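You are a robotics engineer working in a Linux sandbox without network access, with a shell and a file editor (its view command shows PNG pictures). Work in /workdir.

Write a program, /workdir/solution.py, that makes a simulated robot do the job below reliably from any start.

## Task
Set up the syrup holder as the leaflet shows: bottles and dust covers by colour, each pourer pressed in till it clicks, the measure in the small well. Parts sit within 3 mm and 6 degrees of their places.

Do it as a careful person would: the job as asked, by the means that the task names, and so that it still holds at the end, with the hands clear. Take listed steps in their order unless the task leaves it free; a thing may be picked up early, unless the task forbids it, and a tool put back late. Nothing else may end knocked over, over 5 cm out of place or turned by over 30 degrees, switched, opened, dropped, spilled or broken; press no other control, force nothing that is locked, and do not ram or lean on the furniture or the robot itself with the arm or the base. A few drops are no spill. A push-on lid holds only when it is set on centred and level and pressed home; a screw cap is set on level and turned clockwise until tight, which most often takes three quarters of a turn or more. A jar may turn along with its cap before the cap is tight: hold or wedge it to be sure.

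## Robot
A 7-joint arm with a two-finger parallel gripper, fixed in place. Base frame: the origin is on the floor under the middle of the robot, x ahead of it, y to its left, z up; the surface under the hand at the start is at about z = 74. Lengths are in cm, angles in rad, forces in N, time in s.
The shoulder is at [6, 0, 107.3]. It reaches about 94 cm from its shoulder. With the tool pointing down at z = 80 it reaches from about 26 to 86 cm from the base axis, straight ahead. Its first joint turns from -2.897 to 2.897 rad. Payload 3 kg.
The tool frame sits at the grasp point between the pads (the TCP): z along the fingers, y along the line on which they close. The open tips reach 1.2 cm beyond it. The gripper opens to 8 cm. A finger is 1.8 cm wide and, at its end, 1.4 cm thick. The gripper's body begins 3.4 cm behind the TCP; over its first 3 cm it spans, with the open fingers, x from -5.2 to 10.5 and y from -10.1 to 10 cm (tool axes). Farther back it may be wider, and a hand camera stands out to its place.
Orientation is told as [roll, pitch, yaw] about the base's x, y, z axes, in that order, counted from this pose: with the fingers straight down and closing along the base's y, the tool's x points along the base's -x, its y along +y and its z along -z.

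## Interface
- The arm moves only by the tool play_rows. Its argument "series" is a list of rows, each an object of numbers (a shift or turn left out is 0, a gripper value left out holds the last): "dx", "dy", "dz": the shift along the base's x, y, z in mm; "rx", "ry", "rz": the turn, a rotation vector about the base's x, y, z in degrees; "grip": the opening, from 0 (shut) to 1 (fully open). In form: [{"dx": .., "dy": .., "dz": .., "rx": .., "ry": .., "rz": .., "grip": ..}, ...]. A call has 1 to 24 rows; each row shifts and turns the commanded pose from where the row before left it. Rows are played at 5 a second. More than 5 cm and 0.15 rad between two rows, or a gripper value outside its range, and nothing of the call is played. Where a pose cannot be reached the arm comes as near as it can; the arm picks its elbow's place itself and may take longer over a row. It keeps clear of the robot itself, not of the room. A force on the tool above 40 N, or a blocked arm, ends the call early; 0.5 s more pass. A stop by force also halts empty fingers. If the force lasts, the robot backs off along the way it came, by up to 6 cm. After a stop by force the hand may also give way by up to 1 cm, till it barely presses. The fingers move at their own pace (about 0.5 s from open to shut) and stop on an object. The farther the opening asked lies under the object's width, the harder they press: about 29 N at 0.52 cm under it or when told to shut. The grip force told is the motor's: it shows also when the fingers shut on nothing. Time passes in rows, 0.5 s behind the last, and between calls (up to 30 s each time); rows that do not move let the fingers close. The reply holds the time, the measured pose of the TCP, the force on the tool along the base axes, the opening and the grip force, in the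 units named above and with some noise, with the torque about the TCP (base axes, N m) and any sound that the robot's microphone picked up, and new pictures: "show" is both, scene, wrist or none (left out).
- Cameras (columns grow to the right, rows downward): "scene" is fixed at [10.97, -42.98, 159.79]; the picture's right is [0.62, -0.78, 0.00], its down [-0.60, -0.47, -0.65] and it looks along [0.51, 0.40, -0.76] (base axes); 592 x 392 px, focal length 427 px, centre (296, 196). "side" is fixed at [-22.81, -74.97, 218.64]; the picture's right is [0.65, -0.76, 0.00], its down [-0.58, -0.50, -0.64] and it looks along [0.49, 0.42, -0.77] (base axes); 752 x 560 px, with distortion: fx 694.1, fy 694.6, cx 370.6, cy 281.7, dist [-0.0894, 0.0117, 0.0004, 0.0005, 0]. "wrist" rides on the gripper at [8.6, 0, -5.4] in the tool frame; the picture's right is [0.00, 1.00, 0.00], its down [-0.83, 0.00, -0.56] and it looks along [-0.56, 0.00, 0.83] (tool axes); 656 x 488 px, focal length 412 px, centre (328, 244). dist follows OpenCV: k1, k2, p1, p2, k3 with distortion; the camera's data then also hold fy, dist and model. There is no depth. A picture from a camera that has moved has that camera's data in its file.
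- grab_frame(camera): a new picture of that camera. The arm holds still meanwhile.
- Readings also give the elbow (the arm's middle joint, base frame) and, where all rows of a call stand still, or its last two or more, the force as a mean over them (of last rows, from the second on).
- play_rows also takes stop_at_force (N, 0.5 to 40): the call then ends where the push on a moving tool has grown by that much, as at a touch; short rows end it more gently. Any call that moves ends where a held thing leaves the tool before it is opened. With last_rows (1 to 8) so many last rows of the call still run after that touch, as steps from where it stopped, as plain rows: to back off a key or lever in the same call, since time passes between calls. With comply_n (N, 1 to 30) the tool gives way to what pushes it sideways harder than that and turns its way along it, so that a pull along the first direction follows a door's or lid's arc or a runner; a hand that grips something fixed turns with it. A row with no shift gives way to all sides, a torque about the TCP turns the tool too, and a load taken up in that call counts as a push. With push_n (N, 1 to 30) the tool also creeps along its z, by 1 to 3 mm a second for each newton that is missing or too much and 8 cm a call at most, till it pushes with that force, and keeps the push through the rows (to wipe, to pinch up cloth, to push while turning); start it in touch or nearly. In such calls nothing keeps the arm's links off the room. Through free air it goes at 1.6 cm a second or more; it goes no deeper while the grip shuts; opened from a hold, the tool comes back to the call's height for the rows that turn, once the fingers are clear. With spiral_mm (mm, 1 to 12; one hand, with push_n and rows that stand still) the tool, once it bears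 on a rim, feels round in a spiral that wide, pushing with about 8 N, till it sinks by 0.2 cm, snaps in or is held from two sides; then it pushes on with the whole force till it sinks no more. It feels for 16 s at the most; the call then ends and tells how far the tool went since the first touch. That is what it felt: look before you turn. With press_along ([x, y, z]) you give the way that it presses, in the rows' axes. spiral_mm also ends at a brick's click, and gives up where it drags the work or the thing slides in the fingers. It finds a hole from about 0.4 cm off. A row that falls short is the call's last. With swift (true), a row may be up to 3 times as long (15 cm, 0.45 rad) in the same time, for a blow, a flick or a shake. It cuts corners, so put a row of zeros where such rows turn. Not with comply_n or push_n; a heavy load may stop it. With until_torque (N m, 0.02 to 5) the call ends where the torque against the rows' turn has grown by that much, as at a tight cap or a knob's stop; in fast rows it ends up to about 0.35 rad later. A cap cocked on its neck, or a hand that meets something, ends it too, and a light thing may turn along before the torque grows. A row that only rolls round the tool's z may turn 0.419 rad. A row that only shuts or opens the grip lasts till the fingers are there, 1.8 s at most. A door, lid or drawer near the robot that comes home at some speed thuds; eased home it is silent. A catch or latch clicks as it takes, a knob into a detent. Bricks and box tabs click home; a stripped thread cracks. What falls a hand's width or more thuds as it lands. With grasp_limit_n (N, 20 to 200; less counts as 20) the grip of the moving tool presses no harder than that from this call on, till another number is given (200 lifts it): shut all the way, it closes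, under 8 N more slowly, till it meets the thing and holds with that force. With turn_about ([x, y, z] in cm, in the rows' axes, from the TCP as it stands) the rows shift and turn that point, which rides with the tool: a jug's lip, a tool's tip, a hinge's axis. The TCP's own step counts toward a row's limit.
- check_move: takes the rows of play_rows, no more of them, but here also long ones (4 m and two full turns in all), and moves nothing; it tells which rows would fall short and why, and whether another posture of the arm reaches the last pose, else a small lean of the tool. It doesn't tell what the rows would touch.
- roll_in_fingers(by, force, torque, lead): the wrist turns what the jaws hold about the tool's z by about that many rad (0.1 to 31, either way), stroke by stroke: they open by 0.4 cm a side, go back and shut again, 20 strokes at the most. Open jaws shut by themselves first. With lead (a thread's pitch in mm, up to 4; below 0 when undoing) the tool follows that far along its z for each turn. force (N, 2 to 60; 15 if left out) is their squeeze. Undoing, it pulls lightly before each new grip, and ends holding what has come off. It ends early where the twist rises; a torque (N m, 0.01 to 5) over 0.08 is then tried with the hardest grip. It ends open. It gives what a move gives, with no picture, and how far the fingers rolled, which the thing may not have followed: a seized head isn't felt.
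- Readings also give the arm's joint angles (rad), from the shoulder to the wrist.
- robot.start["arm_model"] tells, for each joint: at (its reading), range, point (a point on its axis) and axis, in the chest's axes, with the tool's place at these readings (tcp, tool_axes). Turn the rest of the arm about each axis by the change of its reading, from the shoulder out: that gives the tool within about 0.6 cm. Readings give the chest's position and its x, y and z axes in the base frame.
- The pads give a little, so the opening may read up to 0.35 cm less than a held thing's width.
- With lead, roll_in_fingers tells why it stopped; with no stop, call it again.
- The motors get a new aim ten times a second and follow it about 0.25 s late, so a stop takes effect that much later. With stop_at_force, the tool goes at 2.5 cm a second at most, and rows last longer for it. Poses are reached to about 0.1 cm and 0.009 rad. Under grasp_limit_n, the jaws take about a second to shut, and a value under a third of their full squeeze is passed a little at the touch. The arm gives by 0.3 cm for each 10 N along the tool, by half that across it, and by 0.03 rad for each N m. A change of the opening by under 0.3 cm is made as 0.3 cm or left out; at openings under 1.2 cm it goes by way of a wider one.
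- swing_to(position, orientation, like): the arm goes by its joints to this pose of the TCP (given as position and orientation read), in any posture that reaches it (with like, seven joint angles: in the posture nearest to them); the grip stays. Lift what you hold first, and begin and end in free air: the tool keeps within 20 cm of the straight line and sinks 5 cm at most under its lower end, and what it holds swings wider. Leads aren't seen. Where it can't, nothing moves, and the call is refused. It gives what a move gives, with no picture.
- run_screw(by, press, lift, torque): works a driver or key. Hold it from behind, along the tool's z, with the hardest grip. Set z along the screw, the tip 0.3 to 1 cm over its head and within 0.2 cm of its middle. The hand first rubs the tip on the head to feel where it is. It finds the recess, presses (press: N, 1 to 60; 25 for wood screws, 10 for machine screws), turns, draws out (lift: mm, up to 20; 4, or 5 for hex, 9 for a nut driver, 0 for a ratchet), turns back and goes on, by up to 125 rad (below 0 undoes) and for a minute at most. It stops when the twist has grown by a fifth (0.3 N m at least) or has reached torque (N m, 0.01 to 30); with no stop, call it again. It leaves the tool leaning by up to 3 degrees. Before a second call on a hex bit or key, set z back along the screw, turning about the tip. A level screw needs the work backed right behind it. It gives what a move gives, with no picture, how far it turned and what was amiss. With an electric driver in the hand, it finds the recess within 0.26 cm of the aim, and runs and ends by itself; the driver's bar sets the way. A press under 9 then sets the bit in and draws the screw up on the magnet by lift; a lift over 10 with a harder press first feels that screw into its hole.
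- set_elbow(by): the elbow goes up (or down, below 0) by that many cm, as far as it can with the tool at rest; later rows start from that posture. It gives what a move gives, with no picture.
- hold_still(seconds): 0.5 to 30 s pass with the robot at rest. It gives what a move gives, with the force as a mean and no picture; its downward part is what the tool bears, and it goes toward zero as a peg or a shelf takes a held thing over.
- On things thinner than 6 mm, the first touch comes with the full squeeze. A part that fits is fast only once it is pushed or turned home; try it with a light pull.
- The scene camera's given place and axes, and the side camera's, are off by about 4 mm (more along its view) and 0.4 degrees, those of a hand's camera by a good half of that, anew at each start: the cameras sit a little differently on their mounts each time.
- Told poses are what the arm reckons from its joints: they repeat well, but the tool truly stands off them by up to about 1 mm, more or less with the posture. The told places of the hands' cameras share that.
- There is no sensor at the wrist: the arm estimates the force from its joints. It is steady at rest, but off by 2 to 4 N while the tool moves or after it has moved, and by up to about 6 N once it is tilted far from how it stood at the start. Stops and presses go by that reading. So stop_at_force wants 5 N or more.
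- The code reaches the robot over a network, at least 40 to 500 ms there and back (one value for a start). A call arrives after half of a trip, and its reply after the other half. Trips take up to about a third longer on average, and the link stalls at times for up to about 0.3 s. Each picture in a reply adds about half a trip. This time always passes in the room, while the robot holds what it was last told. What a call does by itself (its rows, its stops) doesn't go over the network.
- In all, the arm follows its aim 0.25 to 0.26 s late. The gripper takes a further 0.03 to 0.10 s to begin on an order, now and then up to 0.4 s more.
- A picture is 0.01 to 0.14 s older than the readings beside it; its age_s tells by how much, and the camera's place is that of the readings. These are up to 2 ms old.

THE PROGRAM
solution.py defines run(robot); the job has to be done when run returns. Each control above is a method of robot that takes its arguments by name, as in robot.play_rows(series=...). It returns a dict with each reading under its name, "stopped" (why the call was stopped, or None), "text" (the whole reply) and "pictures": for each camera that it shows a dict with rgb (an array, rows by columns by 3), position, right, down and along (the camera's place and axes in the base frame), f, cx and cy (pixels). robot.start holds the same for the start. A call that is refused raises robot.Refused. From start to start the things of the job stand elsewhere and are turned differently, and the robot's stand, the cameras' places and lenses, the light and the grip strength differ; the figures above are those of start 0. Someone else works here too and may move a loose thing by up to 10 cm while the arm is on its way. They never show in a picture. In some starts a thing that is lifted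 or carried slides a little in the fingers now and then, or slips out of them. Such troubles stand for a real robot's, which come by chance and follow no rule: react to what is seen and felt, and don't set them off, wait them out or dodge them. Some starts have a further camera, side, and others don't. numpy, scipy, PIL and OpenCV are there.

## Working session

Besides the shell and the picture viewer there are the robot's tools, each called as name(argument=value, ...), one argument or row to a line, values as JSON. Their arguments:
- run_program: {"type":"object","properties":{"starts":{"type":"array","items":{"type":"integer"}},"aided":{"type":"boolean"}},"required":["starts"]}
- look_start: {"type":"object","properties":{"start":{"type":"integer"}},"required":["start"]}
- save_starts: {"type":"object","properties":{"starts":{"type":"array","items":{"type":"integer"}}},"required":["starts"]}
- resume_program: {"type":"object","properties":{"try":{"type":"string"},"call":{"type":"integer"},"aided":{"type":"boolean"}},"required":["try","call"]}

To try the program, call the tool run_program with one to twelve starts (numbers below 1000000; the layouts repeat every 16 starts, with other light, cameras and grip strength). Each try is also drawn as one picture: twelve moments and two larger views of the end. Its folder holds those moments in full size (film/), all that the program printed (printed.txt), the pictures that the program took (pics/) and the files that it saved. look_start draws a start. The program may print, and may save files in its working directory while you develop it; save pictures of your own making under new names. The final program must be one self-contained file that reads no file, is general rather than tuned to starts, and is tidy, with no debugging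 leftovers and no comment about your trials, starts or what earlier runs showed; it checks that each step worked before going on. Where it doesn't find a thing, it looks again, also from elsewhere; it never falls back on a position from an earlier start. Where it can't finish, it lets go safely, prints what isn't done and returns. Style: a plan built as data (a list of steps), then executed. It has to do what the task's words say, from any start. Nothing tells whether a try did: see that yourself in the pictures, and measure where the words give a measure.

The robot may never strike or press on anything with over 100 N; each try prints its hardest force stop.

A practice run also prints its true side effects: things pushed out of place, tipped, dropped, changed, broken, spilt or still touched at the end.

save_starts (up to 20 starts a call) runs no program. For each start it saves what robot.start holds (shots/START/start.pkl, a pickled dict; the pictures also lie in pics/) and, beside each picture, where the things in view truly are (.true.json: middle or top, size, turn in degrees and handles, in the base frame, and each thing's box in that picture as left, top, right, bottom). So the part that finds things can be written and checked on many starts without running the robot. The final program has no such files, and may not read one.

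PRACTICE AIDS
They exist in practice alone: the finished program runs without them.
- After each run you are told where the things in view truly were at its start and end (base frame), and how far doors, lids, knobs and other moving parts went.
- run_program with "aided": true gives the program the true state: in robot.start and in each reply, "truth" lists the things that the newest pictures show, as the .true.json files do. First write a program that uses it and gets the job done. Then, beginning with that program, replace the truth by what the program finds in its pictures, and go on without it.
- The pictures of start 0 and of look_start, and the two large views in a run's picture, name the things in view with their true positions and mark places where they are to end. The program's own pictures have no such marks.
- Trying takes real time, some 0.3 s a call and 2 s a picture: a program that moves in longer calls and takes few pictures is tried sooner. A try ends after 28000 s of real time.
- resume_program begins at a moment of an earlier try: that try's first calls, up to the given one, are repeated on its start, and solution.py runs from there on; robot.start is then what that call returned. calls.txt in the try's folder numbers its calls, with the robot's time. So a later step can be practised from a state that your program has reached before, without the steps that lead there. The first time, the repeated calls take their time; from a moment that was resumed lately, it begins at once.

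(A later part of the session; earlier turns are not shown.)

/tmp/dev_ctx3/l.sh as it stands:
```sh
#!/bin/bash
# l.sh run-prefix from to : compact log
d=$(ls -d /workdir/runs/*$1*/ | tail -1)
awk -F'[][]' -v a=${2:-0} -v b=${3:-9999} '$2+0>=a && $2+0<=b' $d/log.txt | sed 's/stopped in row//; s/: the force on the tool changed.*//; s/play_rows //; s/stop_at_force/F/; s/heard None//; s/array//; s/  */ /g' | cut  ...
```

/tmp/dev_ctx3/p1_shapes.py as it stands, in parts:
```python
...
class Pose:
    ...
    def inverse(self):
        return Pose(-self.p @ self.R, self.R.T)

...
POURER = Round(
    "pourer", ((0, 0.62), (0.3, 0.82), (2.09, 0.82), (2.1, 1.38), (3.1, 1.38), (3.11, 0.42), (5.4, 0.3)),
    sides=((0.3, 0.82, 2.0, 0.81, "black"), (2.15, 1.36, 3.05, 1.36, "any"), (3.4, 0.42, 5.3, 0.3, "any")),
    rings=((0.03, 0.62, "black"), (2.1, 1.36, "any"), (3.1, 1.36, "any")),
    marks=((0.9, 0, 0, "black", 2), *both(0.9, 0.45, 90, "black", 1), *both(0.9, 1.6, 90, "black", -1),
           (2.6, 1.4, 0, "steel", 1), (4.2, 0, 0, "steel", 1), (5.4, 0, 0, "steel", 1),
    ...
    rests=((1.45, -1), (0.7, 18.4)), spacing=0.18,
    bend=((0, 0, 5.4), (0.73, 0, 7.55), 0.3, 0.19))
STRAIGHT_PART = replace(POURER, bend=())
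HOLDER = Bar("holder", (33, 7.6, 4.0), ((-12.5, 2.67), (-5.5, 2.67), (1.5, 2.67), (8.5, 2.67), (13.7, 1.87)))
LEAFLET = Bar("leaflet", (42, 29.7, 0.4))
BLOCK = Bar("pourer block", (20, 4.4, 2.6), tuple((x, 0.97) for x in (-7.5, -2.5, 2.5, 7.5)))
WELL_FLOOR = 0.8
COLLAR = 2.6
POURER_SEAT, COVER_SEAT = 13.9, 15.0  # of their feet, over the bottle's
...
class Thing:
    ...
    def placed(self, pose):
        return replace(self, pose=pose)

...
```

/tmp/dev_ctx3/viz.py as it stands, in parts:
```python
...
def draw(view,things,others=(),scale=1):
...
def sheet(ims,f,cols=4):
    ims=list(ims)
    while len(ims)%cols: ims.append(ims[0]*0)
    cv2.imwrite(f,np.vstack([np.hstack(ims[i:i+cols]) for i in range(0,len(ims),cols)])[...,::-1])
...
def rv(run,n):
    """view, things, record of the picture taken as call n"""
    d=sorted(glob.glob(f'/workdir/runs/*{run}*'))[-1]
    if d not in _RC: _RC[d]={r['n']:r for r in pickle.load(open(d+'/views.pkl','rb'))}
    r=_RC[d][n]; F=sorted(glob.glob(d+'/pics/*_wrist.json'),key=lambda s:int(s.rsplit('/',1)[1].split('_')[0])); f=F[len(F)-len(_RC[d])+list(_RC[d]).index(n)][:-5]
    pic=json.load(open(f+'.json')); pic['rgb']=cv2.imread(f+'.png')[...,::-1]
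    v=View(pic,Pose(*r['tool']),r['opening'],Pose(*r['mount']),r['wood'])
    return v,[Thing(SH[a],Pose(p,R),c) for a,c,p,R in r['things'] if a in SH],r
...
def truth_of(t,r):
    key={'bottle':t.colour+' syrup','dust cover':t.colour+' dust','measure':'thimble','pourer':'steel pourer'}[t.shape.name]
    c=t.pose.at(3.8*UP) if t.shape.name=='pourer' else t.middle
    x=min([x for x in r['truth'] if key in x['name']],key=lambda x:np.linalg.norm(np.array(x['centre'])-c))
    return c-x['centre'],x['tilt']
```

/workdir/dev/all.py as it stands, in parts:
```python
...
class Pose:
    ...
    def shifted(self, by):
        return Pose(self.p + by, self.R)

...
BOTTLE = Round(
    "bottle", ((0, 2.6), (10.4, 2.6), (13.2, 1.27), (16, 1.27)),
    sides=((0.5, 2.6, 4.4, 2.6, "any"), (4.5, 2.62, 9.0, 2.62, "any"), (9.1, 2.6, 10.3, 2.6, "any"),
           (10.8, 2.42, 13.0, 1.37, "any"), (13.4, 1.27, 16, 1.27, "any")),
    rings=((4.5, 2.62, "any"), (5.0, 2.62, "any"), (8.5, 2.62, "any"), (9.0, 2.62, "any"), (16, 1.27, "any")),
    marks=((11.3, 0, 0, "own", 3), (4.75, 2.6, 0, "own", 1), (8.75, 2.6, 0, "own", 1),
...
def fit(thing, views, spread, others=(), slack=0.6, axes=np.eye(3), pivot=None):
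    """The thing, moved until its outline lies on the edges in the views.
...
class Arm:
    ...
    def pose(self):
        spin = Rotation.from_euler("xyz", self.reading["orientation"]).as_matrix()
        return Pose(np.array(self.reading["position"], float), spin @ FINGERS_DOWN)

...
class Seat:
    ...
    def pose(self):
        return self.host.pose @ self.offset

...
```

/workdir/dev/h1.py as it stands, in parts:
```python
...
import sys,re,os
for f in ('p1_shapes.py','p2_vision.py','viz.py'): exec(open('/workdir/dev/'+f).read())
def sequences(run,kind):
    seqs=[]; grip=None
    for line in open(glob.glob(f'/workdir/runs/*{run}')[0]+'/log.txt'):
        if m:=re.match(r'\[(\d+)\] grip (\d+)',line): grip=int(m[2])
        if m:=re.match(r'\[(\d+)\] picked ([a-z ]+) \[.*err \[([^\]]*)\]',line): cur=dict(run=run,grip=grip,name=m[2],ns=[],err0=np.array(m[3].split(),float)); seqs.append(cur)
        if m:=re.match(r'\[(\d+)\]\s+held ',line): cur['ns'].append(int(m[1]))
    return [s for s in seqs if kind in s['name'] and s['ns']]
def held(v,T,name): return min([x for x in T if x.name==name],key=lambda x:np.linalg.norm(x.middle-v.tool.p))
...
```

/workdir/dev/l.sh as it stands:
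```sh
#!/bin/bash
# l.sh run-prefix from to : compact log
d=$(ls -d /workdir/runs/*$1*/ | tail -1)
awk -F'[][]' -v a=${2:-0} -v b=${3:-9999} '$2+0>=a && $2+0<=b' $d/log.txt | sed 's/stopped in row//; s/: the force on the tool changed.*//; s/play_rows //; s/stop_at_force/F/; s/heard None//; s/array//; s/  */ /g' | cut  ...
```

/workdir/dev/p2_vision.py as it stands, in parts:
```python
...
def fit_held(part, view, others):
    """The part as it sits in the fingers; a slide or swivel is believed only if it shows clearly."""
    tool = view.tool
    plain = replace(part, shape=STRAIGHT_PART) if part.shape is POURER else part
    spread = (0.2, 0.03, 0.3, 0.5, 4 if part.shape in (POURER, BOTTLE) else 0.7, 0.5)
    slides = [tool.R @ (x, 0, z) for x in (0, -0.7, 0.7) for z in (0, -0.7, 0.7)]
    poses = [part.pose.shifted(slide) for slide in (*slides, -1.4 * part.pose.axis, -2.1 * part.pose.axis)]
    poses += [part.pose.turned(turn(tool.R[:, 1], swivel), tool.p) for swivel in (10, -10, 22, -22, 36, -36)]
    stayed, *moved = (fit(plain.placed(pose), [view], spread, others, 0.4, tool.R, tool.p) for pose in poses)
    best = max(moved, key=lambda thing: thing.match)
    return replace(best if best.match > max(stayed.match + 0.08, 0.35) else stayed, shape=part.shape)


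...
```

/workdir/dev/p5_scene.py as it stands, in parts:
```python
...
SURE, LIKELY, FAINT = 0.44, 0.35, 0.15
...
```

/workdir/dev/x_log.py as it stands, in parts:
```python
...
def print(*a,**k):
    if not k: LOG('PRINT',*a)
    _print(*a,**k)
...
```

```bash
cd /workdir/dev; python3 - <<'E'
def sub(f,a,b):
    s=open(f).read(); assert s.count(a)==1,(f,a,s.count(a)); open(f,'w').write(s.replace(a,b))
sub('p1_shapes.py','''    "pourer", ((0, 0.62), (0.3, 0.82), (2.09, 0.82), (2.1, 1.38), (3.1, 1.38), (3.11, 0.42), (5.4, 0.3)),
    sides=((0.3, 0.82, 2.0, 0.81, "black"), (2.15, 1.36, 3.05, 1.36, "any"), (3.4, 0.42, 5.3, 0.3, "any")),
    rings=((0.03, 0.62, "black"), (2.1, 1.36, "any"), (3.1, 1.36, "any")),''','''    "pourer", ((0, 0.67), (0.3, 0.82), (2.09, 0.82), (2.1, 1.4), (3.1, 1.39), (3.11, 0.46), (5.4, 0.36)),
    sides=((0.3, 0.84, 2.0, 0.84, "black"), (2.15, 1.39, 3.05, 1.39, "any"), (3.4, 0.45, 5.3, 0.37, "any")),
    rings=((0, 0.67, "black"), (2.1, 1.4, "any"), (3.1, 1.365, "any")),''')
sub('p1_shapes.py','bend=((0, 0, 5.4), (0.73, 0, 7.55), 0.3, 0.19))','bend=((0, 0, 5.4), (0.73, 0, 7.55), 0.35, 0.21))')
sub('p1_shapes.py','''STRAIGHT_PART = replace(POURER, bend=())
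''','''STRAIGHT_PART = replace(POURER, bend=())
RIBS = [(0, 0.67), *((0.3 + 0.2015 * k, (0.875, 0.785)[k % 2]) for k in range(9)), (2.1, 0.875)]
POURER_CLOSE_UP = replace(STRAIGHT_PART, spacing=0.14,
                          sides=(*((*a, *b, "any") for a, b in zip(RIBS, RIBS[1:])), *POURER.sides[1:]),
                          rings=tuple((h, r, "any") for h, r, _ in POURER.rings))
''')
sub('p2_vision.py','plain = replace(part, shape=STRAIGHT_PART) if part.shape is POURER else part','plain = replace(part, shape=POURER_CLOSE_UP) if part.shape is POURER else part')
E
cd ..; cat > dev/h4.py <<'E'
import sys
exec(open('/workdir/dev/h1.py').read().split("if __name__")[0])
RUNS=sys.argv[2:] or ['015_start1','015_start258','015_start259','015_start261','015_start264','015_start271']
for run in RUNS:
    for s in sequences(run,sys.argv[1]):
        v,T,r=rv(run,s['ns'][0]); t=held(v,T,s['name']); inhand=v.tool.inverse()@t.pose; out=[]
        for n in s['ns'][:2]:
            v,T,r=rv(run,n); t=held(v,T,s['name']); p=t.placed(v.tool@inhand); f=fit_held(p,v,[o for o in T if o is not t]); e,tl=truth_of(f,r)
            if f.match>FAINT: inhand=v.tool.inverse()@f.pose
            out.append(f"{n} m{f.match:.2f} e{(v.tool.R.T@e).round(1)} {f.tilt-tl:+.0f} d{(v.tool.R.T@(f.pose.p-p.pose.p)).round(2)[[0,2]]}")
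        print(run[-3:],'g',s['grip'],' | '.join(out))
E
sed -i '1i FAINT=0.15' dev/h1.py; python3 dev/h4.py pourer | sed 's/  */ /g; s/\[ /[/g'
```

```text
rt1 g 0 160 m0.63 e[-0.1 -0. -0.1] -0 d[0.07 -0.01] | 162 m0.61 e[0.1 -0.1 -0. ] -0 d[0.04 -0.03]
rt1 g 3 185 m0.74 e[-0. -0. 0.] -0 d[-0.08 0.05] | 188 m0.71 e[-0. -0. -0.] -0 d[-0.04 0.06]
rt1 g 14 211 m0.69 e[-0. -0. -0.2] -1 d[-0.13 -0.09] | 214 m0.66 e[-0.1 -0. -0.1] -1 d[0.01 0.07]
rt1 g 1 238 m0.86 e[0.1 -0. -0.1] -1 d[-0.05 -0.02] | 241 m0.81 e[-0. -0. -0.] +0 d[0.12 0.19]
rt1 g 13 306 m0.51 e[0. 0. -0.2] -2 d[-0.12 -0. ] | 309 m0.70 e[-0. -0. -0.1] -1 d[-0.15 0.1 ]
rt1 g 1 333 m0.81 e[0. -0.1 -0. ] -1 d[-0.02 0.03] | 336 m0.81 e[0. -0. -0.2] -1 d[-0.03 -0.04]
258 g 3 221 m0.72 e[-0.1 0. -0. ] -0 d[0.01 -0.01] | 224 m0.83 e[0. -0.1 0. ] +0 d[-0.04 0.02]
258 g 7 265 m0.57 e[0.1 -0.1 -0.1] +0 d[-0.12 0.08] | 267 m0.57 e[-0.1 -0.1 -0.1] -0 d[-0.02 -0.02]
258 g 1 296 m0.85 e[0.1 -0.1 -0.1] -1 d[-0.03 0.07] | 299 m0.80 e[0.2 0. -0.2] +1 d[-0.09 -0.01]
258 g 7 332 m0.50 e[-0.1 -0.1 -0. ] +0 d[0.1 -0.02] | 334 m0.49 e[-0.1 -0.1 -0.1] +0 d[-0.03 -0.02]
258 g 4 373 m0.74 e[-0. -0.1 -0.2] -1 d[0. 0.07] | 375 m0.78 e[-0.2 -0.1 0. ] -1 d[-0.15 0.11]
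259 g 0 124 m0.66 e[0.1 0. -0.1] -1 d[0.07 -0.03] | 126 m0.66 e[-0. -0. 0.] -0 d[-0.1 0.07]
259 g 0 150 m0.60 e[0. -0. -0.1] -1 d[0.09 -0.03] | 152 m0.70 e[0.1 0. -0.1] +0 d[-0.03 0.01]
259 g 3 175 m0.75 e[0.1 -0. -0. ] -1 d[0.02 -0.02] | 178 m0.70 e[-0.1 0. 0. ] +0 d[-0.11 -0.01]
259 g 7 202 m0.54 e[-0.1 -0. -0.1] +0 d[-0.07 -0.01] | 204 m0.55 e[-0. -0. -0.] +0 d[-0.03 0.01]
259 g 1 227 m0.84 e[0.1 0.1 -0.1] -1 d[0.02 -0.14] | 230 m0.78 e[0.1 0. -0.1] +1 d[-0.06 0.04]
261 g 13 41 m0.51 e[0.2 0. -0.3] -3 d[0.13 -0.13] | 43 m0.68 e[0. -0. -0.1] -3 d[-0.19 0.15]
261 g 13 80 m0.64 e[0.1 -0. -0.2] -3 d[-0.01 -0.01] | 83 m0.54 e[-0. 0. -0.1] -2 d[-0. 0.06]
261 g 0 202 m0.68 e[-0. -0. -0.] -1 d[-0.03 0.02] | 204 m0.70 e[0. -0. -0.1] -1 d[0.03 -0.04]
261 g 1 228 m0.86 e[0.1 -0. -0.1] -1 d[-0.03 0.08] | 231 m0.81 e[0.1 0.1 -0. ] +0 d[0.23 0.29]
261 g 2 254 m0.80 e[0.1 0. -0.1] -1 d[-0.01 0.01] | 257 m0.76 e[-0. -0. -0.1] +0 d[-0.07 0. ]
261 g 7 281 m0.57 e[0. -0. -0.] -0 d[-0. 0.03] | 284 m0.63 e[-0. -0.1 -0.1] -0 d[0. -0.03]
261 g 3 308 m0.77 e[0.1 -0. -0.1] -0 d[0.05 0.01]
261 g 3 330 m0.81 e[-0. -0. -0.1] -0 d[-0.02 0.04] | 333 m0.74 e[-0. -0.1 -0. ] -0 d[-0.04 -0.01]
264 g 0 128 m0.66 e[0.1 -0. -0.1] -0 d[0.03 -0.08] | 130 m0.58 e[0.1 -0.1 -0.1] -0 d[-0.09 0.02]
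264 g 2 153 m0.76 e[0.1 -0.1 -0.1] -1 d[0.14 -0.07] | 156 m0.67 e[-0. 0. -0.1] -1 d[-0.1 -0.04]
264 g 8 179 m0.61 e[-0.1 0. -0. ] -0 d[0.05 -0.02] | 181 m0.70 e[-0.1 0. 0.1] +1 d[-0.02 -0.06]
264 g 3 205 m0.78 e[0. -0.1 -0.1] -0 d[-0.11 -0.09] | 208 m0.77 e[-0.1 0. -0. ] -1 d[-0.07 0.07]
264 g 14 231 m0.62 e[0. 0. -0.1] -2 d[-0.06 0.07] | 233 m0.64 e[0. 0. 0.] -2 d[-0.07 0.09]
264 g 1 256 m0.77 e[0. -0. -0.1] -1 d[-0.11 -0.02] | 259 m0.79 e[-0.1 0. -0.1] -0 d[-0.12 -0.01]
271 g 0 42 m0.63 e[0.1 -0. -0. ] -1 d[0.05 0. ] | 44 m0.64 e[0. 0. -0.] +0 d[-0.11 -0.01]
271 g 13 67 m0.73 e[0.1 0. -0.1] -2 d[-0.07 -0.02] | 70 m0.71 e[-0. 0. -0.1] -2 d[-0.09 -0.04]
271 g 1 198 m0.81 e[0.1 -0.1 -0.1] -1 d[-0.04 -0.04] | 201 m0.77 e[-0. -0. -0.1] -0 d[-0.07 0. ]
271 g 0 224 m0.52 e[0.2 -0. -0.3] -2 d[0.23 0.83] | 226 m0.60 e[0.3 0. -0.4] -2 d[0.11 -0.13]
271 g 1 250 m0.85 e[0.1 0. -0.1] -1 d[-0.02 -0.08] | 253 m0.79 e[-0. 0. -0.] +1 d[-0.07 0.04]
271 g 15 277 m0.49 e[0. -0. -0.1] +0 d[-0.04 0.03] | 279 m0.50 e[0.1 -0. -0. ] +0 d[-0.01 -0.01]
271 g 1 302 m0.83 e[0.1 0. 0. ] -0 d[0.01 -0.08] | 305 m0.82 e[-0. 0. -0.] +0 d[-0.11 0.01]
```

```bash
cd /workdir; cat > dev/h5.py <<'E'
import sys
exec(open('/workdir/dev/h1.py').read().split("if __name__")[0])
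run,n=sys.argv[1].split(':'); n=int(n)
s=[s for s in sequences(run,'') if n in s['ns']][0]
v,T,r=rv(run,s['ns'][0]); t=held(v,T,s['name']); inhand=v.tool.inverse()@t.pose
v,T,r=rv(run,n); t=held(v,T,s['name']); p=t.placed(v.tool@inhand); O=[o for o in T if o is not t]
if p.shape is POURER: p=replace(p,shape=POURER_CLOSE_UP)
ims=[]
for d in (0,0.7,0.9,1.1,1.3,1.5):
    f=fit(p.placed(p.pose.shifted(-d*p.pose.axis)),[v],(0.2,0.03,0.3,0.5,4,0.5),O,0.4,v.tool.R,v.tool.p)
    print(d,round(f.match,2),v.tool.R.T@(f.pose.p-p.pose.p),v.tool.R.T@truth_of(f,r)[0],round(f.tilt,1))
    ims.append(draw(v,[f],O,scale=2.5)[570:1020,595:1045].copy())
sheet(ims[1:4],'v/a.png',3)
E
python3 dev/h5.py 015_start271:226;  python3 dev/h5.py 015_start271:224
```

```text
0 0.47 [-0.02 -0.03 -0.  ] [ 0.03  0.06 -1.12] 1.2
0.7 0.58 [ 0.33 -0.08  0.72] [ 0.32  0.03 -0.4 ] 0.3
0.9 0.54 [ 0.24 -0.09  0.86] [ 0.2   0.03 -0.26] 0.1
1.1 0.5 [ 0.15 -0.08  0.98] [ 0.1   0.03 -0.13] 0.3
1.3 0.49 [ 0.07 -0.09  1.1 ] [ 0.01  0.03 -0.02] 0.4
1.5 0.5 [-0.02 -0.09  1.21] [-0.08  0.03  0.09] 0.4
0 0.44 [-0.04 -0.05 -0.02] [ 0.07 -0.01 -1.14] 1.4
0.7 0.52 [ 0.23 -0.08  0.83] [ 0.22 -0.03 -0.29] 0.6
0.9 0.54 [ 0.17 -0.09  0.91] [ 0.15 -0.04 -0.21] 0.8
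1.1 0.55 [ 0.12 -0.11  0.98] [ 0.09 -0.04 -0.14] 1.0
1.3 0.53 [ 0.04 -0.1   1.09] [ 0.01 -0.04 -0.03] 0.9
1.5 0.5 [-0.06 -0.09  1.21] [-0.08 -0.03  0.09] 0.7
```

View /workdir/v/a.png

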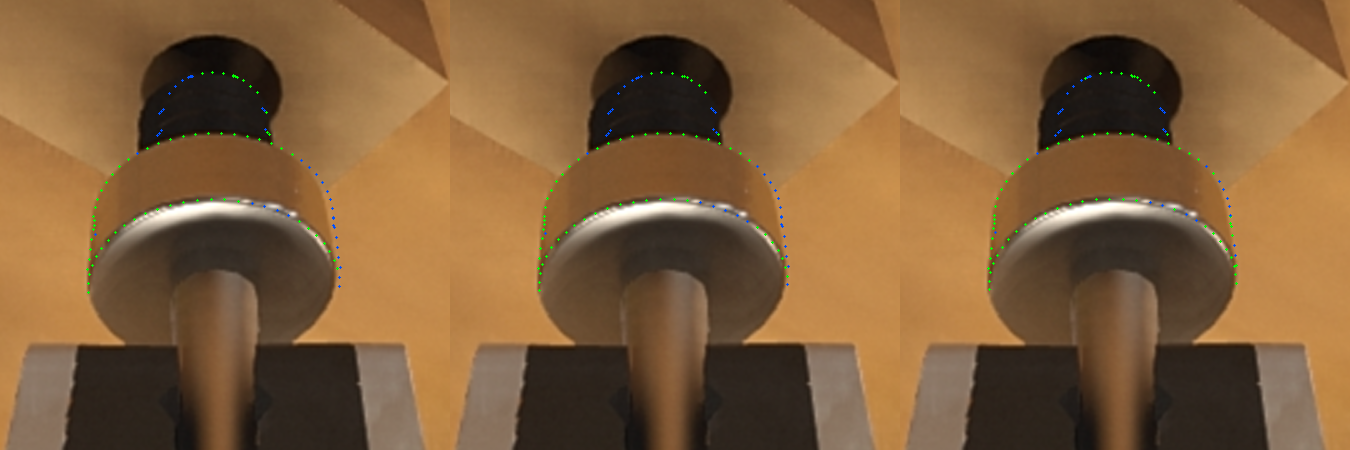

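```bash
cd /workdir/dev; python3 - <<'E'
def sub(f,a,b):
    s=open(f).read(); assert s.count(a)==1,(f,a,s.count(a)); open(f,'w').write(s.replace(a,b))
sub('p2_vision.py','''    spread = (0.2, 0.03, 0.3, 0.5, 4 if part.shape in (POURER, BOTTLE) else 0.7, 0.5)
    slides = [tool.R @ (x, 0, z) for x in (0, -0.7, 0.7) for z in (0, -0.7, 0.7)]
    poses = [part.pose.shifted(slide) for slide in (*slides, -1.4 * part.pose.axis, -2.1 * part.pose.axis)]
''','''    lengthwise = abs(part.pose.axis @ tool.axis) > 0.9
    spread = (0.02 if lengthwise else 0.2, 0.04, 0.3, 1, 4 if part.shape in (POURER, BOTTLE) else 0.7, 0.5)
    slides = [-by * part.pose.axis for by in (0, -0.6, 0.5, 1, 1.5, 2.1)]
    if not lengthwise:
        slides += [0.7 * tool.R @ (np.cos(way), 0, np.sin(way)) for way in np.radians(range(0, 360, 60))]
    poses = [part.pose.shifted(slide) for slide in slides]
''')
E
cd ..;  python3 dev/h4.py pourer | sed 's/  */ /g; s/\[ /[/g' | grep "g 0\|231\|336"; python3 dev/h4.py bottle | sed 's/  */ /g; s/\[ /[/g'
```

```text
rt1 g 0 160 m0.63 e[-0.1 -0. -0.1] -0 d[0.05 0.01] | 162 m0.61 e[-0. -0.1 0.1] -0 d[-0.02 0.06]
rt1 g 1 333 m0.84 e[0. -0. -0.] -1 d[-0.02 0.03] | 336 m0.80 e[0. -0. -0.1] -1 d[-0.03 -0.04]
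259 g 0 124 m0.64 e[0.1 0. -0. ] -1 d[0.04 0. ] | 126 m0.65 e[0. -0. -0.] -0 d[-0.05 0.01]
259 g 0 150 m0.59 e[-0.1 -0. -0. ] -1 d[0.04 0.04] | 152 m0.68 e[0. 0. -0.] -0 d[-0.03 0.01]
261 g 0 202 m0.67 e[-0. -0. -0.] -1 d[-0.02 0.01] | 204 m0.71 e[0. -0. -0.1] -1 d[0. 0.]
261 g 1 228 m0.86 e[0.1 -0. -0.1] -1 d[-0.03 0.08] | 231 m0.81 e[0.1 0.1 -0. ] +0 d[0.23 0.29]
264 g 0 128 m0.65 e[0.1 -0. -0. ] -0 d[-0.01 -0.02] | 130 m0.57 e[0.1 -0.1 -0.1] -0 d[-0.04 -0.05]
264 g 14 231 m0.66 e[0. 0. -0.1] -1 d[-0.07 0.08] | 233 m0.77 e[0. 0. 0.] -1 d[-0.03 0.02]
271 g 0 42 m0.63 e[0. -0. 0.] -1 d[0.02 0.04] | 44 m0.64 e[0. 0. -0.] +0 d[-0.06 -0.08]
271 g 0 224 m0.60 e[0.1 -0. -0.1] -1 d[0.11 1.02] | 226 m0.62 e[0. -0. -0.1] -1 d[-0.04 0.02]
rt1 g 0 74 m0.60 e[-0. -0. 0.1] +0 d[0.11 0.03] | 76 m0.60 e[-0.1 -0. 0. ] +1 d[-0.02 -0.06]
rt1 g 0 95 m0.71 e[-0.1 -0. 0. ] +0 d[-0.07 0.02] | 97 m0.73 e[-0.1 0. 0.1] +0 d[0.01 0.05]
rt1 g 1 116 m0.63 e[-0. -0. 0.] +0 d[0.05 0.05] | 119 m0.63 e[0. -0. 0.] -1 d[-0. -0.06]
rt1 g 0 138 m0.60 e[-0.1 -0.1 -0. ] +0 d[-0.03 0.07] | 141 m0.62 e[-0. 0. -0.] -0 d[0.01 0.02]
258 g 0 160 m0.72 e[0.1 -0.1 0. ] +0 d[-0. 0.14] | 162 m0.70 e[0.1 -0.1 0. ] -0 d[0.02 -0.02]
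258 g 3 176 m0.60 e[0. -0.2 -0.1] +0 d[-0.07 -0.01] | 179 m0.57 e[-0. -0.1 -0.1] -1 d[-0.01 -0.03]
258 g 0 199 m0.66 e[0. -0.1 0.1] +0 d[0.13 0.11] | 202 m0.65 e[0. -0.1 0.1] +0 d[-0.02 0.03]
259 g 0 41 m0.65 e[0. 0.1 0.1] +0 d[-0.02 0.06] | 44 m0.64 e[-0. 0.1 0.1] -1 d[0.02 0.03]
259 g 1 58 m0.60 e[-0. -0. 0.1] +0 d[-0. 0.01] | 61 m0.64 e[0. 0. 0.] +0 d[-0. -0.07]
259 g 0 80 m0.66 e[-0. 0.1 0.1] +0 d[-0.09 0.11] | 83 m0.70 e[0. 0.1 -0. ] -1 d[0.02 -0.01]
259 g 0 102 m0.71 e[0. 0.1 0.1] +0 d[0.04 0.04] | 105 m0.70 e[0. 0. 0.] -1 d[-0.03 -0.1 ]
261 g 0 120 m0.64 e[-0.1 0. 0. ] +0 d[-0.13 -0.02] | 122 m0.65 e[0. 0. 0.1] -1 d[0.03 0.01]
261 g 0 141 m0.74 e[0. -0. -0.] +1 d[-0.11 -0.12] | 144 m0.77 e[0. 0. -0.] -1 d[0.08 0.03]
261 g 1 163 m0.67 e[-0. -0. -0.1] +0 d[-0.03 -0.13] | 166 m0.68 e[0. -0.1 -0.1] +0 d[-0.01 0.02]
261 g 1 180 m0.64 e[-0. 0. -0.1] +0 d[0.02 -0.02] | 183 m0.60 e[-0. -0. 0.] +0 d[0.02 0.02]
264 g 0 41 m0.60 e[0. -0.1 0. ] +0 d[-0.09 -0.06] | 44 m0.64 e[0.1 -0. -0. ] +0 d[0.04 -0.02]
264 g 0 63 m0.66 e[0. 0.1 0.1] +0 d[-0.06 0.05] | 66 m0.65 e[0. 0. 0.1] +0 d[0.03 -0.04]
264 g 0 85 m0.65 e[0.1 -0. 0.1] +0 d[-0.11 0.06] | 87 m0.66 e[-0. -0.1 0. ] -1 d[0. -0.06]
264 g 0 106 m0.71 e[0. -0. -0.1] +0 d[-0.04 -0.01] | 109 m0.62 e[0. 0. 0.1] +0 d[0.01 0.05]
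271 g 1 91 m0.65 e[0. -0. -0.] +0 d[-0.04 -0.03] | 95 m0.67 e[0.1 0. -0.1] -1 d[-0. -0.01]
271 g 0 114 m0.69 e[-0. -0. 0.1] +0 d[-0.06 0.09]
271 g 0 137 m0.62 e[-0. -0. 0.] +0 d[-0.03 -0.01] | 139 m0.66 e[-0. -0. -0.1] -1 d[-0.01 0.01]
271 g 1 153 m0.63 e[0. 0. -0.1] +0 d[-0.1 0.02] | 157 m0.60 e[-0. 0. -0.] +0 d[-0.04 -0. ]
271 g 0 176 m0.68 e[0. 0. 0.] +0 d[-0.08 0.04] | 179 m0.67 e[0. 0. 0.] +0 d[-0.01 -0.07]
```

```bash
cd /workdir; python3 dev/h4.py cover | sed 's/  */ /g; s/\[ /[/g'; python3 dev/h4.py measure | sed 's/  */ /g; s/\[ /[/g'
```

```text
rt1 g 0 41 m0.64 e[0. -0. -0.] +0 d[-0.01 0.04] | 43 m0.64 e[-0. 0. -0.] +0 d[-0. 0.02]
rt1 g 0 264 m0.45 e[-0.1 -0. 0.1] +0 d[0.02 0.15] | 266 m0.42 e[-0. -0. 0.1] +0 d[-0.01 -0.06]
rt1 g 0 359 m0.26 e[-0.1 0. 0. ] +0 d[0. 0.1] | 362 m0.38 e[0. -0.1 0. ] +0 d[-0.01 0. ]
rt1 g 0 382 m0.63 e[-0.1 -0. 0.1] +0 d[0.02 0.14] | 385 m0.68 e[-0.1 -0. 0.1] +0 d[0.01 0.05]
rt1 g 0 405 m0.49 e[-0.1 -0. -0. ] +0 d[-0.01 0.05] | 408 m0.79 e[-0. -0. 0.] +0 d[-0.02 -0.03]
rt1 g 0 428 m0.41 e[-0. 0. 0.] +0 d[-0. 0.] | 430 m0.72 e[-0.1 -0.1 -0. ] -0 d[-0. -0.04]
258 g 0 398 m0.75 e[-0.1 -0.1 0.1] +0 d[0.01 0.06] | 401 m0.58 e[-0.2 -0.1 0. ] +0 d[-0.02 -0.09]
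258 g 0 421 m0.49 e[-0. -0.1 0.1] +0 d[0. 0.09] | 424 m0.67 e[-0.2 -0.1 -0. ] +0 d[-0. -0.08]
258 g 3 444 m0.65 e[-0. -0.1 -0.2] +0 d[0.05 -0.28] | 446 m0.59 e[-0. -0.1 -0.1] +0 d[-0.05 0.11]
258 g 9 497 m0.63 e[0.1 -0.1 -0.2] -1 d[0.13 -0.22] | 499 m0.62 e[0.1 -0.1 -0.2] -1 d[-0.02 0.03]
258 g 5 518 m0.94 e[0.1 -0.1 -0.1] -2 d[0.05 -0.05] | 521 m0.53 e[0.2 0. -0.3] -2 d[-0.08 -0.04]
258 g 5 579 m0.95 e[0.1 -0.1 -0.1] -2 d[0.02 -0.07] | 582 m0.46 e[0.1 0. -0.3] -1 d[-0.05 -0. ]
259 g 0 254 m0.48 e[-0.1 0. 0.2] +0 d[0.02 0.14] | 257 m0.51 e[-0.1 -0. 0.1] +0 d[0.01 -0.06]
259 g 3 278 m0.75 e[0.1 0.1 -0.2] +0 d[0.12 -0.29] | 280 m0.49 e[0.1 -0. -0.1] +0 d[-0.09 0.14]
259 g 0 300 m0.65 e[-0.1 0. 0.1] +0 d[0.02 0.11] | 303 m0.88 e[-0. 0.1 0.1] +0 d[-0.01 -0.07]
259 g 0 323 m0.48 e[-0. 0. 0.1] +0 d[0.01 0.1 ] | 325 m0.77 e[-0.1 0. 0.1] +1 d[0.02 -0.02]
261 g 0 356 m0.43 e[-0. 0. -0.] +0 d[0.02 0.09] | 359 m0.60 e[-0.1 -0. 0. ] +0 d[-0.01 -0.04]
261 g 0 379 m0.90 e[-0.1 -0. 0.1] +0 d[0.02 0.02] | 381 m0.77 e[-0.1 -0. 0. ] +0 d[-0.01 0.01]
261 g 0 401 m0.68 e[-0. 0. 0.] +0 d[-0. 0.01] | 404 m0.85 e[0. 0. -0.1] +0 d[-0.01 -0.04]
261 g 0 424 m0.59 e[-0. -0. 0.] +0 d[0.02 0.03] | 426 m0.80 e[0. 0. -0.] +0 d[0.01 -0.07]
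264 g 0 299 m0.81 e[0. 0. -0.1] +0 d[-0.01 -0.02] | 301 m0.67 e[-0. -0. -0.] -1 d[-0.02 0.01]
264 g 1 322 m0.57 e[-0.1 0.1 0.2] +0 d[0.02 0.13] | 325 m0.74 e[-0.1 -0. 0.1] +0 d[0.02 -0.15]
264 g 0 346 m0.18 e[-0.1 0. 0.2] +0 d[0.02 0.22] | 348 m0.67 e[-0.1 0. 0.1] +0 d[0.03 -0.04]
264 g 0 368 m0.27 e[-0. -0.1 0. ] +0 d[0. 0.04] | 371 m0.50 e[0. -0. 0.1] +0 d[-0.01 -0.02]
271 g 0 328 m0.37 e[-0. 0. 0.] +0 d[0. 0.06] | 331 m0.51 e[-0. 0.1 0. ] +0 d[-0.02 -0.07]
271 g 0 351 m0.87 e[-0. 0. 0.1] +0 d[-0.01 0.05]
271 g 0 373 m0.49 e[-0. 0. 0.] +0 d[-0. 0.05] | 376 m0.49 e[-0.1 0. 0.1] +0 d[0. 0.]
271 g 0 396 m0.62 e[0. 0.1 0. ] +0 d[-0.01 -0.02] | 398 m0.88 e[-0.1 -0. 0. ] +0 d[0.02 0.03]
271 g 5 430 m0.82 e[0. 0. 0.] +0 d[0.11 -0.15] | 433 m0.80 e[-0. 0.1 0.1] -0 d[-0.19 -0. ]
rt1 g 0 451 m0.79 e[-0.1 0. -0. ] +0 d[0.09 -0.1 ] | 454 m0.81 e[0. -0. -0.1] +0 d[0.02 -0.04]
259 g 0 345 m0.85 e[-0.2 -0. -0. ] +0 d[-0.07 -0.07] | 348 m0.76 e[-0.1 0. -0.1] -1 d[-0.01 0.06]
261 g 0 447 m0.81 e[-0.1 -0. -0. ] +0 d[-0.01 -0.01] | 450 m0.83 e[-0.1 0. -0.1] +0 d[0.02 -0.04]
264 g 0 398 m0.79 e[-0.1 -0. -0. ] +1 d[0.13 -0.12] | 401 m0.78 e[-0.1 -0. -0.1] -1 d[0.12 0.01]
271 g 0 453 m0.83 e[-0.1 0. -0. ] -1 d[-0. -0.03] | 457 m0.73 e[-0.1 -0. -0.1] +0 d[0.04 -0.02]
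```

```bash
cd /workdir; f() { dev/l.sh $1 $2 $3 210 | grep -v "lined\|seated off\|pressed\|released\|{'F'" | sed 's/ tilt [0-9.]* m / m /' | cut -c1-175; echo; }; f 015_start1 29 70; f 015_start1 255 305; f 015_start261 29 112; f 015_start261 300 325; f 015_start264 280 295; f 015_start271 110 132;  f 015_start271 347 372; f 015_start271 405 436
```

```text
[29] searched; missing [] True ['pourer [42.48 11. 75.49] m 0.58 err [0.04 0. 0.04] tilt 92 yaw -41.0']
[29] holder [66.44 -0.08 74.01] 0.85 [-0.19 -0.08 0.1 ] [ 0.42 -0.03 0. ] missing [] t 160
[29] holder:0.85 leaflet:0.71 neighbour:0.00 neighbour:0.00 wall:0.00 pourer block:0.78 red bottle:0.65 yellow bottle:0.56 green bottle:0.59 purple bottle:0.61 red dust cover:
[29] == choose red bottle | yellow dust cover [58. -6.42 74.01] m 0.62 err [ 0.1 -0.02 0.06] tilt 0 merit 1.74 seat (([ 38.44, -17.07, 74.01]), 0.0) t 187 clock 59.1
[33] grip 0 merit 2.0 open 5.2
[39] picked yellow dust cover [58.02 -6.39 74.01] m 0.62 err [0.12 0.01 0.06] tilt 0 w 3.2 q [-0.35 0.46 0.2 2.29 -0.21 0.41 -0.32]
[41] held yellow dust cover [58.02 -6.4 75.43] m 0.65 err [ 0.02 0. -0.02] tilt 0 shift [-0.05 -0.03 0.1 ] turn 0.2
[43] held yellow dust cover [ 38.44 -17.09 76.05] m 0.64 err [0.05 0.02 0. ] tilt 0 shift [ 0.03 0.03 -0.03] turn 0.2
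[49] recheck yellow dust cover [ 38.5 -17.12 74.01] m 0.61 err [ 0.1 -0.02 0.06] tilt 0
[49] == choose red bottle | pourer [60.92 1.34 74.71] m 0.64 err [ 0.06 -0.09 0.07] tilt 72 yaw -113.0 merit 0.75 seat (([35.26, 24.47, 74.71]), 0.0) t 326 clock 133.5
[54] PRINT red bottle: the pourer can't be reached; looking again
[54] look_round [60.63 3.87 77.01] (-75, -25, 25, 75)
[62] searched; missing [] True ['pourer [60.97 1.35 74.74] m 0.64 err [-0.07 -0.09 0.09] tilt 72 yaw -113.0']
[62] == choose yellow bottle | yellow bottle [60.25 29.36 74.01] m 0.56 err [ 0.05 -0.04 0.01] tilt 0 merit 1.99 seat (([66.44, 5.42, 74.81]), 3.2) t 406 clock 191.9
[66] grip 0 merit 2.0 open 4.54

[256] grip 0 merit 1.92 open 5.2
[262] picked purple dust cover [45.85 -2.98 74.01] m 0.73 err [0.05 0.02 0.06] tilt 0 w 3.26 q [ 0.18 0.25 -0.2 2.7 0.23 0.2 -0.59]
[264] held purple dust cover [45.85 -3.02 75.5 ] m 0.44 err [ 0.05 -0.01 -0.05] tilt 0 shift [0.06 0.03 0.08] turn 0.2
[266] held purple dust cover [41.44 -2.03 75.96] m 0.41 err [ 0.04 -0.03 -0.09] tilt 0 shift [-0.04 -0.02 0. ] turn 0.2
[272] recheck purple dust cover [41.46 -2.17 74.01] m 0.42 err [0.06 0.03 0.06] tilt 0
[272] == choose pourer in the purple bottle | pourer [60.97 1.35 74.74] m 0.64 err [-0.07 -0.09 0.09] tilt 72 yaw -113.0 merit 0.61 seat (([38.14, 18.46, 74.74]), 0.0) t 1259 
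[277] grip 13 merit 0.91 open 3.0
[283] picked pourer [60.93 1.32 74.8 ] m 0.64 err [ 0.02 -0.08 0.06] tilt 72 yaw -113.0 w 0.93 q [ 0.14 0.53 -0.03 2.22 1.47 0.29 -1.32]
[284] ~ {} [60.14, 3.19, 79.09] [-1.0, 0.8, -1.1] w 0.0 4: the held thing left the tool; 
[284] PRINT pourer in the purple bottle: the pourer slipped out; looking again
[284] look_round [60.79 3.95 77.01] (-75, -25, 25, 75)
[294] searched; missing [] True ['pourer [61.19 1.72 75.5 ] m 0.62 err [-0.05 -0.09 0.11] tilt 92 yaw 8.0']
[294] == choose pourer in the purple bottle | pourer [61.19 1.72 75.5 ] m 0.62 err [-0.05 -0.09 0.11] tilt 92 yaw 8.0 merit 0.78 seat (([36.42, 17.71, 75.5 ]), 0.0) t 1406 clo
[298] grip 13 merit 1.07 open 1.6
[304] picked pourer [61.15 1.74 75.54] m 0.62 err [-0.07 -0.06 0.12] tilt 92 yaw 8.0 w 0.9 q [ 0.2 0.55 -0.08 2.4 0.11 -0.15 -0.04]

[29] searched; missing [] True ['pourer [54.39 32.51 74.55] m 0.65 err [-0.01 0.01 0.05] tilt 0 yaw -90.0']
[29] holder [66.41 20.02 74.05] 0.87 [ 0.1 -0.06 -0.35] [-0.35 -0.1 0.21] missing [] t 164
[29] holder:0.87 leaflet:0.71 neighbour:0.00 neighbour:0.00 wall:0.00 pourer block:0.82 red bottle:0.70 yellow bottle:0.60 green bottle:0.61 purple bottle:0.65 red dust cover:
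[29] == choose red bottle | pourer [58.26 30.81 75.52] m 0.69 err [0.04 0.01 0.13] tilt 92 yaw 68.0 merit 0.95 seat (([40.36, 42.54, 75.52]), 0.0) t 176 clock 51.6
[33] grip 13 merit 1.25 open 2.1
[39] picked pourer [58.26 30.76 75.58] m 0.69 err [ 0.03 -0.04 0.13] tilt 92 yaw 68.0 w 0.9 q [ 0.21 0.74 0.36 1.84 -0.44 0.66 1.25]
[41] held pourer [57.96 30.9 77.37] m 0.41 err [-0.26 0.19 0.41] tilt 96 yaw 67.0 shift [ 0.28 -0.04 -0.25] turn 0.3
[43] held pourer [40.48 42.38 77.47] m 0.58 err [-0.2 0.1 0.28] tilt 96 yaw 93.0 shift [-0.14 -0.01 0.14] turn 0.3
[49] look_round [41.38 44.98 75.48] (-45, 45)
[54] look_round [41.38 44.98 75.48] (-60, 0, 60)
[60] recheck ('NONE', 'pourer')
[60] PRINT red bottle: the pourer did not stay as it was put; looking again
[60] look_round [41.38 44.98 77.05] (-75, -25, 25, 75)
[68] searched; missing [] True ['pourer [35.45 44.8 75.51] m 0.67 err [ 0.05 -0.01 0.24] tilt 92 yaw -32.0']
[68] == choose red bottle | pourer [60.84 24.66 75.52] m 0.67 err [-0.06 -0.01 0.13] tilt 92 yaw 120.0 merit 0.88 seat (([44.78, -5.35, 75.52]), 0.0) t 295 clock 152.9
[72] grip 13 merit 1.18 open 1.6
[78] picked pourer [60.8 24.59 75.6 ] m 0.67 err [-0.04 -0.04 0.13] tilt 92 yaw 120.0 w 0.88 q [ 0.15 0.73 0.35 1.83 -0.4 0.82 0.21]
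[80] held pourer [60.7 24.56 77.23] m 0.58 err [-0.13 -0.07 0.34] tilt 96 yaw 120.0 shift [ 0.14 -0.05 -0.11] turn 0.4
[83] held pourer [44.81 -5.27 77.72] m 0.45 err [0.09 0.12 0.34] tilt 95 yaw -2.0 shift [ 0.06 -0.01 -0.01] turn 0.2
[89] look_round [47.41 -5.97 75.48] (-45, 45)
[94] look_round [47.41 -5.97 75.48] (-60, 0, 60)
[100] recheck ('NONE', 'pourer')
[100] PRINT red bottle: the pourer did not stay as it was put; looking again
[100] look_round [47.41 -5.97 77.05] (-75, -25, 25, 75)
[108] searched; missing [] True ['pourer [46.29 -0. 75.54] m 0.66 err [ 0.02 -0.01 0.17] tilt 92 yaw -113.0']
[108] == choose yellow bottle | yellow bottle [65.58 46.83 74.05] m 0.60 err [0.08 0.03 0.05] tilt 0 merit 2.0 seat (([66.41, 25.52, 74.85]), 3.2) t 431 clock 245.4
[112] grip 0 merit 2.0 open 4.54

[300] grip 3 merit 1.58 open 4.76
[306] picked pourer [40.51 20.25 75.52] m 0.65 err [-0.07 -0.04 0.1 ] tilt 92 yaw 18.0 w 2.65 q [ 0.76 0.44 -0.4 2.5 1.3 0.76 0.34]
[308] held pourer [40.47 20.26 77.14] m 0.54 err [-0.11 0.08 0.13] tilt 92 yaw 17.0 shift [ 0.14 -0.02 -0.06] turn 1.4
[309] ~ {} [47.99, 16.99, 89.19] [-1.4, 0.1, 0.3] w 0.0 heard thud 15: the held thing left the tool;
[309] PRINT pourer in the purple bottle: the pourer slipped out; looking again
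[309] look_round [47.65 17.07 77.05] (-75, -25, 25, 75)
[318] searched; missing [] True ['pourer [44.71 18.01 74.78] m 0.72 err [-0.04 0.04 0.06] tilt 72 yaw 125.0']
[318] == choose pourer in the purple bottle | pourer [44.71 18.01 74.78] m 0.72 err [-0.04 0.04 0.06] tilt 72 yaw 125.0 merit 1.43 seat (([66.31, 11.53, 88.75]), 2.1) t 1110 c
[322] grip 3 merit 1.4 open 3.36

[287] searched; missing [] True ['red dust cover [44.92 -8.22 74. ] m 0.49 err [-0.08 -0.12 0.05] tilt 0']
[287] == choose yellow dust cover | yellow dust cover [57.53 -2.27 74. ] m 0.62 err [-0.07 -0.07 0.05] tilt 0 merit 2.0 seat (([66.43, 10.35, 89.8 ]), 6.5) t 1069 clock 661.3
[291] grip 0 merit 2.0 open 5.2

[112] picked yellow bottle [ 67.86 -26.74 74.01] m 0.58 err [-0.04 -0.04 0.01] tilt 0 w 2.52 q [-0.95 0.71 0.64 1.69 -0.52 0.92 -0.1 ]
[114] held yellow bottle [ 67.93 -26.73 75.37] m 0.69 err [-0.01 -0.03 -0.03] tilt 0 shift [-0.07 0.01 0.07] turn 0.4
[115] ~ {} [67.88, -26.72, 97.07] [-1.2, 0.6, 0.6] w 0.0 4: the held thing left the tool; 
[115] PRINT yellow bottle: the yellow bottle slipped out; looking again
[115] look_round [ 67.91 -26.73 77.01] (-75, -25, 25, 75)
[125] searched; missing [] True ['yellow bottle [ 67.89 -26.98 74.01] m 0.61 err [-0.01 0.02 0.01] tilt 0']
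[125] == choose green bottle | green bottle [ 31.7 -61.21 74.01] m 0.58 err [ 0. -0.01 0.01] tilt 0 merit 2.0 seat (([ 49.39, -44.48, 74.81]), 3.2) t 548 clock 290.5
[129] grip 0 merit 2.0 open 4.54

[349] picked yellow dust cover [ 34.07 -31.89 74.01] m 0.58 err [0.07 0.01 0.06] tilt 0 w 3.26 q [-0.62 0.29 -0.18 2.62 0.21 0.23 -1. ]
[351] held yellow dust cover [ 34.07 -31.89 75.4 ] m 0.85 err [ 0.06 0.02 -0.15] tilt 0 shift [-0.02 0.01 0.07] turn 0.2
[352] ~ {} [43.08, -33.54, 98.54] [-1.7, 2.1, 2.7] w 0.0 heard thud 12: the held thing left the tool;
[352] PRINT yellow dust cover: the yellow dust cover slipped out; looking again
[352] look_round [ 43.1 -33.55 77.01] (-75, -25, 25, 75)
[361] searched; missing [] True ['yellow dust cover [ 40.05 -33.29 75.78] m 0.63 err [ 0.01 -0.05 0. ] tilt 93']
[361] == choose green dust cover | green dust cover [ 18.89 -47.78 74.01] m 0.57 err [-0.01 0.02 0.06] tilt 0 merit 1.99 seat (([ 49.4 , -44.42, 89.81]), 6.5) t 1202 clock 783
[365] grip 0 merit 2.0 open 5.2
[371] picked green dust cover [ 18.98 -47.78 74.01] m 0.57 err [0.08 0.02 0.06] tilt 0 w 3.22 q [-0.89 0.43 -0.36 2.38 0.39 0.38 -0.71]

[405] recheck purple dust cover [ 44.41 -49.43 89.8 ] m 0.52 err [ 0.01 -0.03 -0.05] tilt 1
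[405] == choose yellow dust cover | yellow dust cover [ 40.05 -33.29 75.78] m 0.63 err [ 0.01 -0.05 0. ] tilt 93 merit 1.23 seat (([ 54.3 , -39.44, 89.81]), 6.5) t 1318 clock 
[410] PRINT yellow dust cover: the yellow dust cover can't be reached; looking again
[410] look_round [ 36.18 -33.05 77.01] (-75, -25, 25, 75)
[418] searched; missing [] True ['yellow dust cover [ 40.14 -33.29 75.85] m 0.62 err [ 0.1 -0.06 -0.01] tilt 93']
[418] == choose yellow dust cover | yellow dust cover [ 40.14 -33.29 75.85] m 0.62 err [ 0.1 -0.06 -0.01] tilt 93 merit 1.37 seat (([ 54.3 , -39.44, 89.81]), 6.5) t 1345 clock
[422] grip 5 merit 1.68 open 5.2
[428] picked yellow dust cover [ 40.24 -33.24 75.83] m 0.62 err [ 0.2 -0.01 -0.1 ] tilt 93 w 3.19 q [-0.67 0.47 -0.31 2.53 2.07 0.87 0.29]
[430] held yellow dust cover [ 40.16 -33.25 77.44] m 0.82 err [ 0.02 -0.01 0.02] tilt 93 shift [ 0.11 0.01 -0.15] turn 0.1
[433] held yellow dust cover [ 54.34 -39.53 98.43] m 0.74 err [ 0.07 0.02 -0.02] tilt 1 shift [-0.17 -0.12 -0.04] turn 0.8
```

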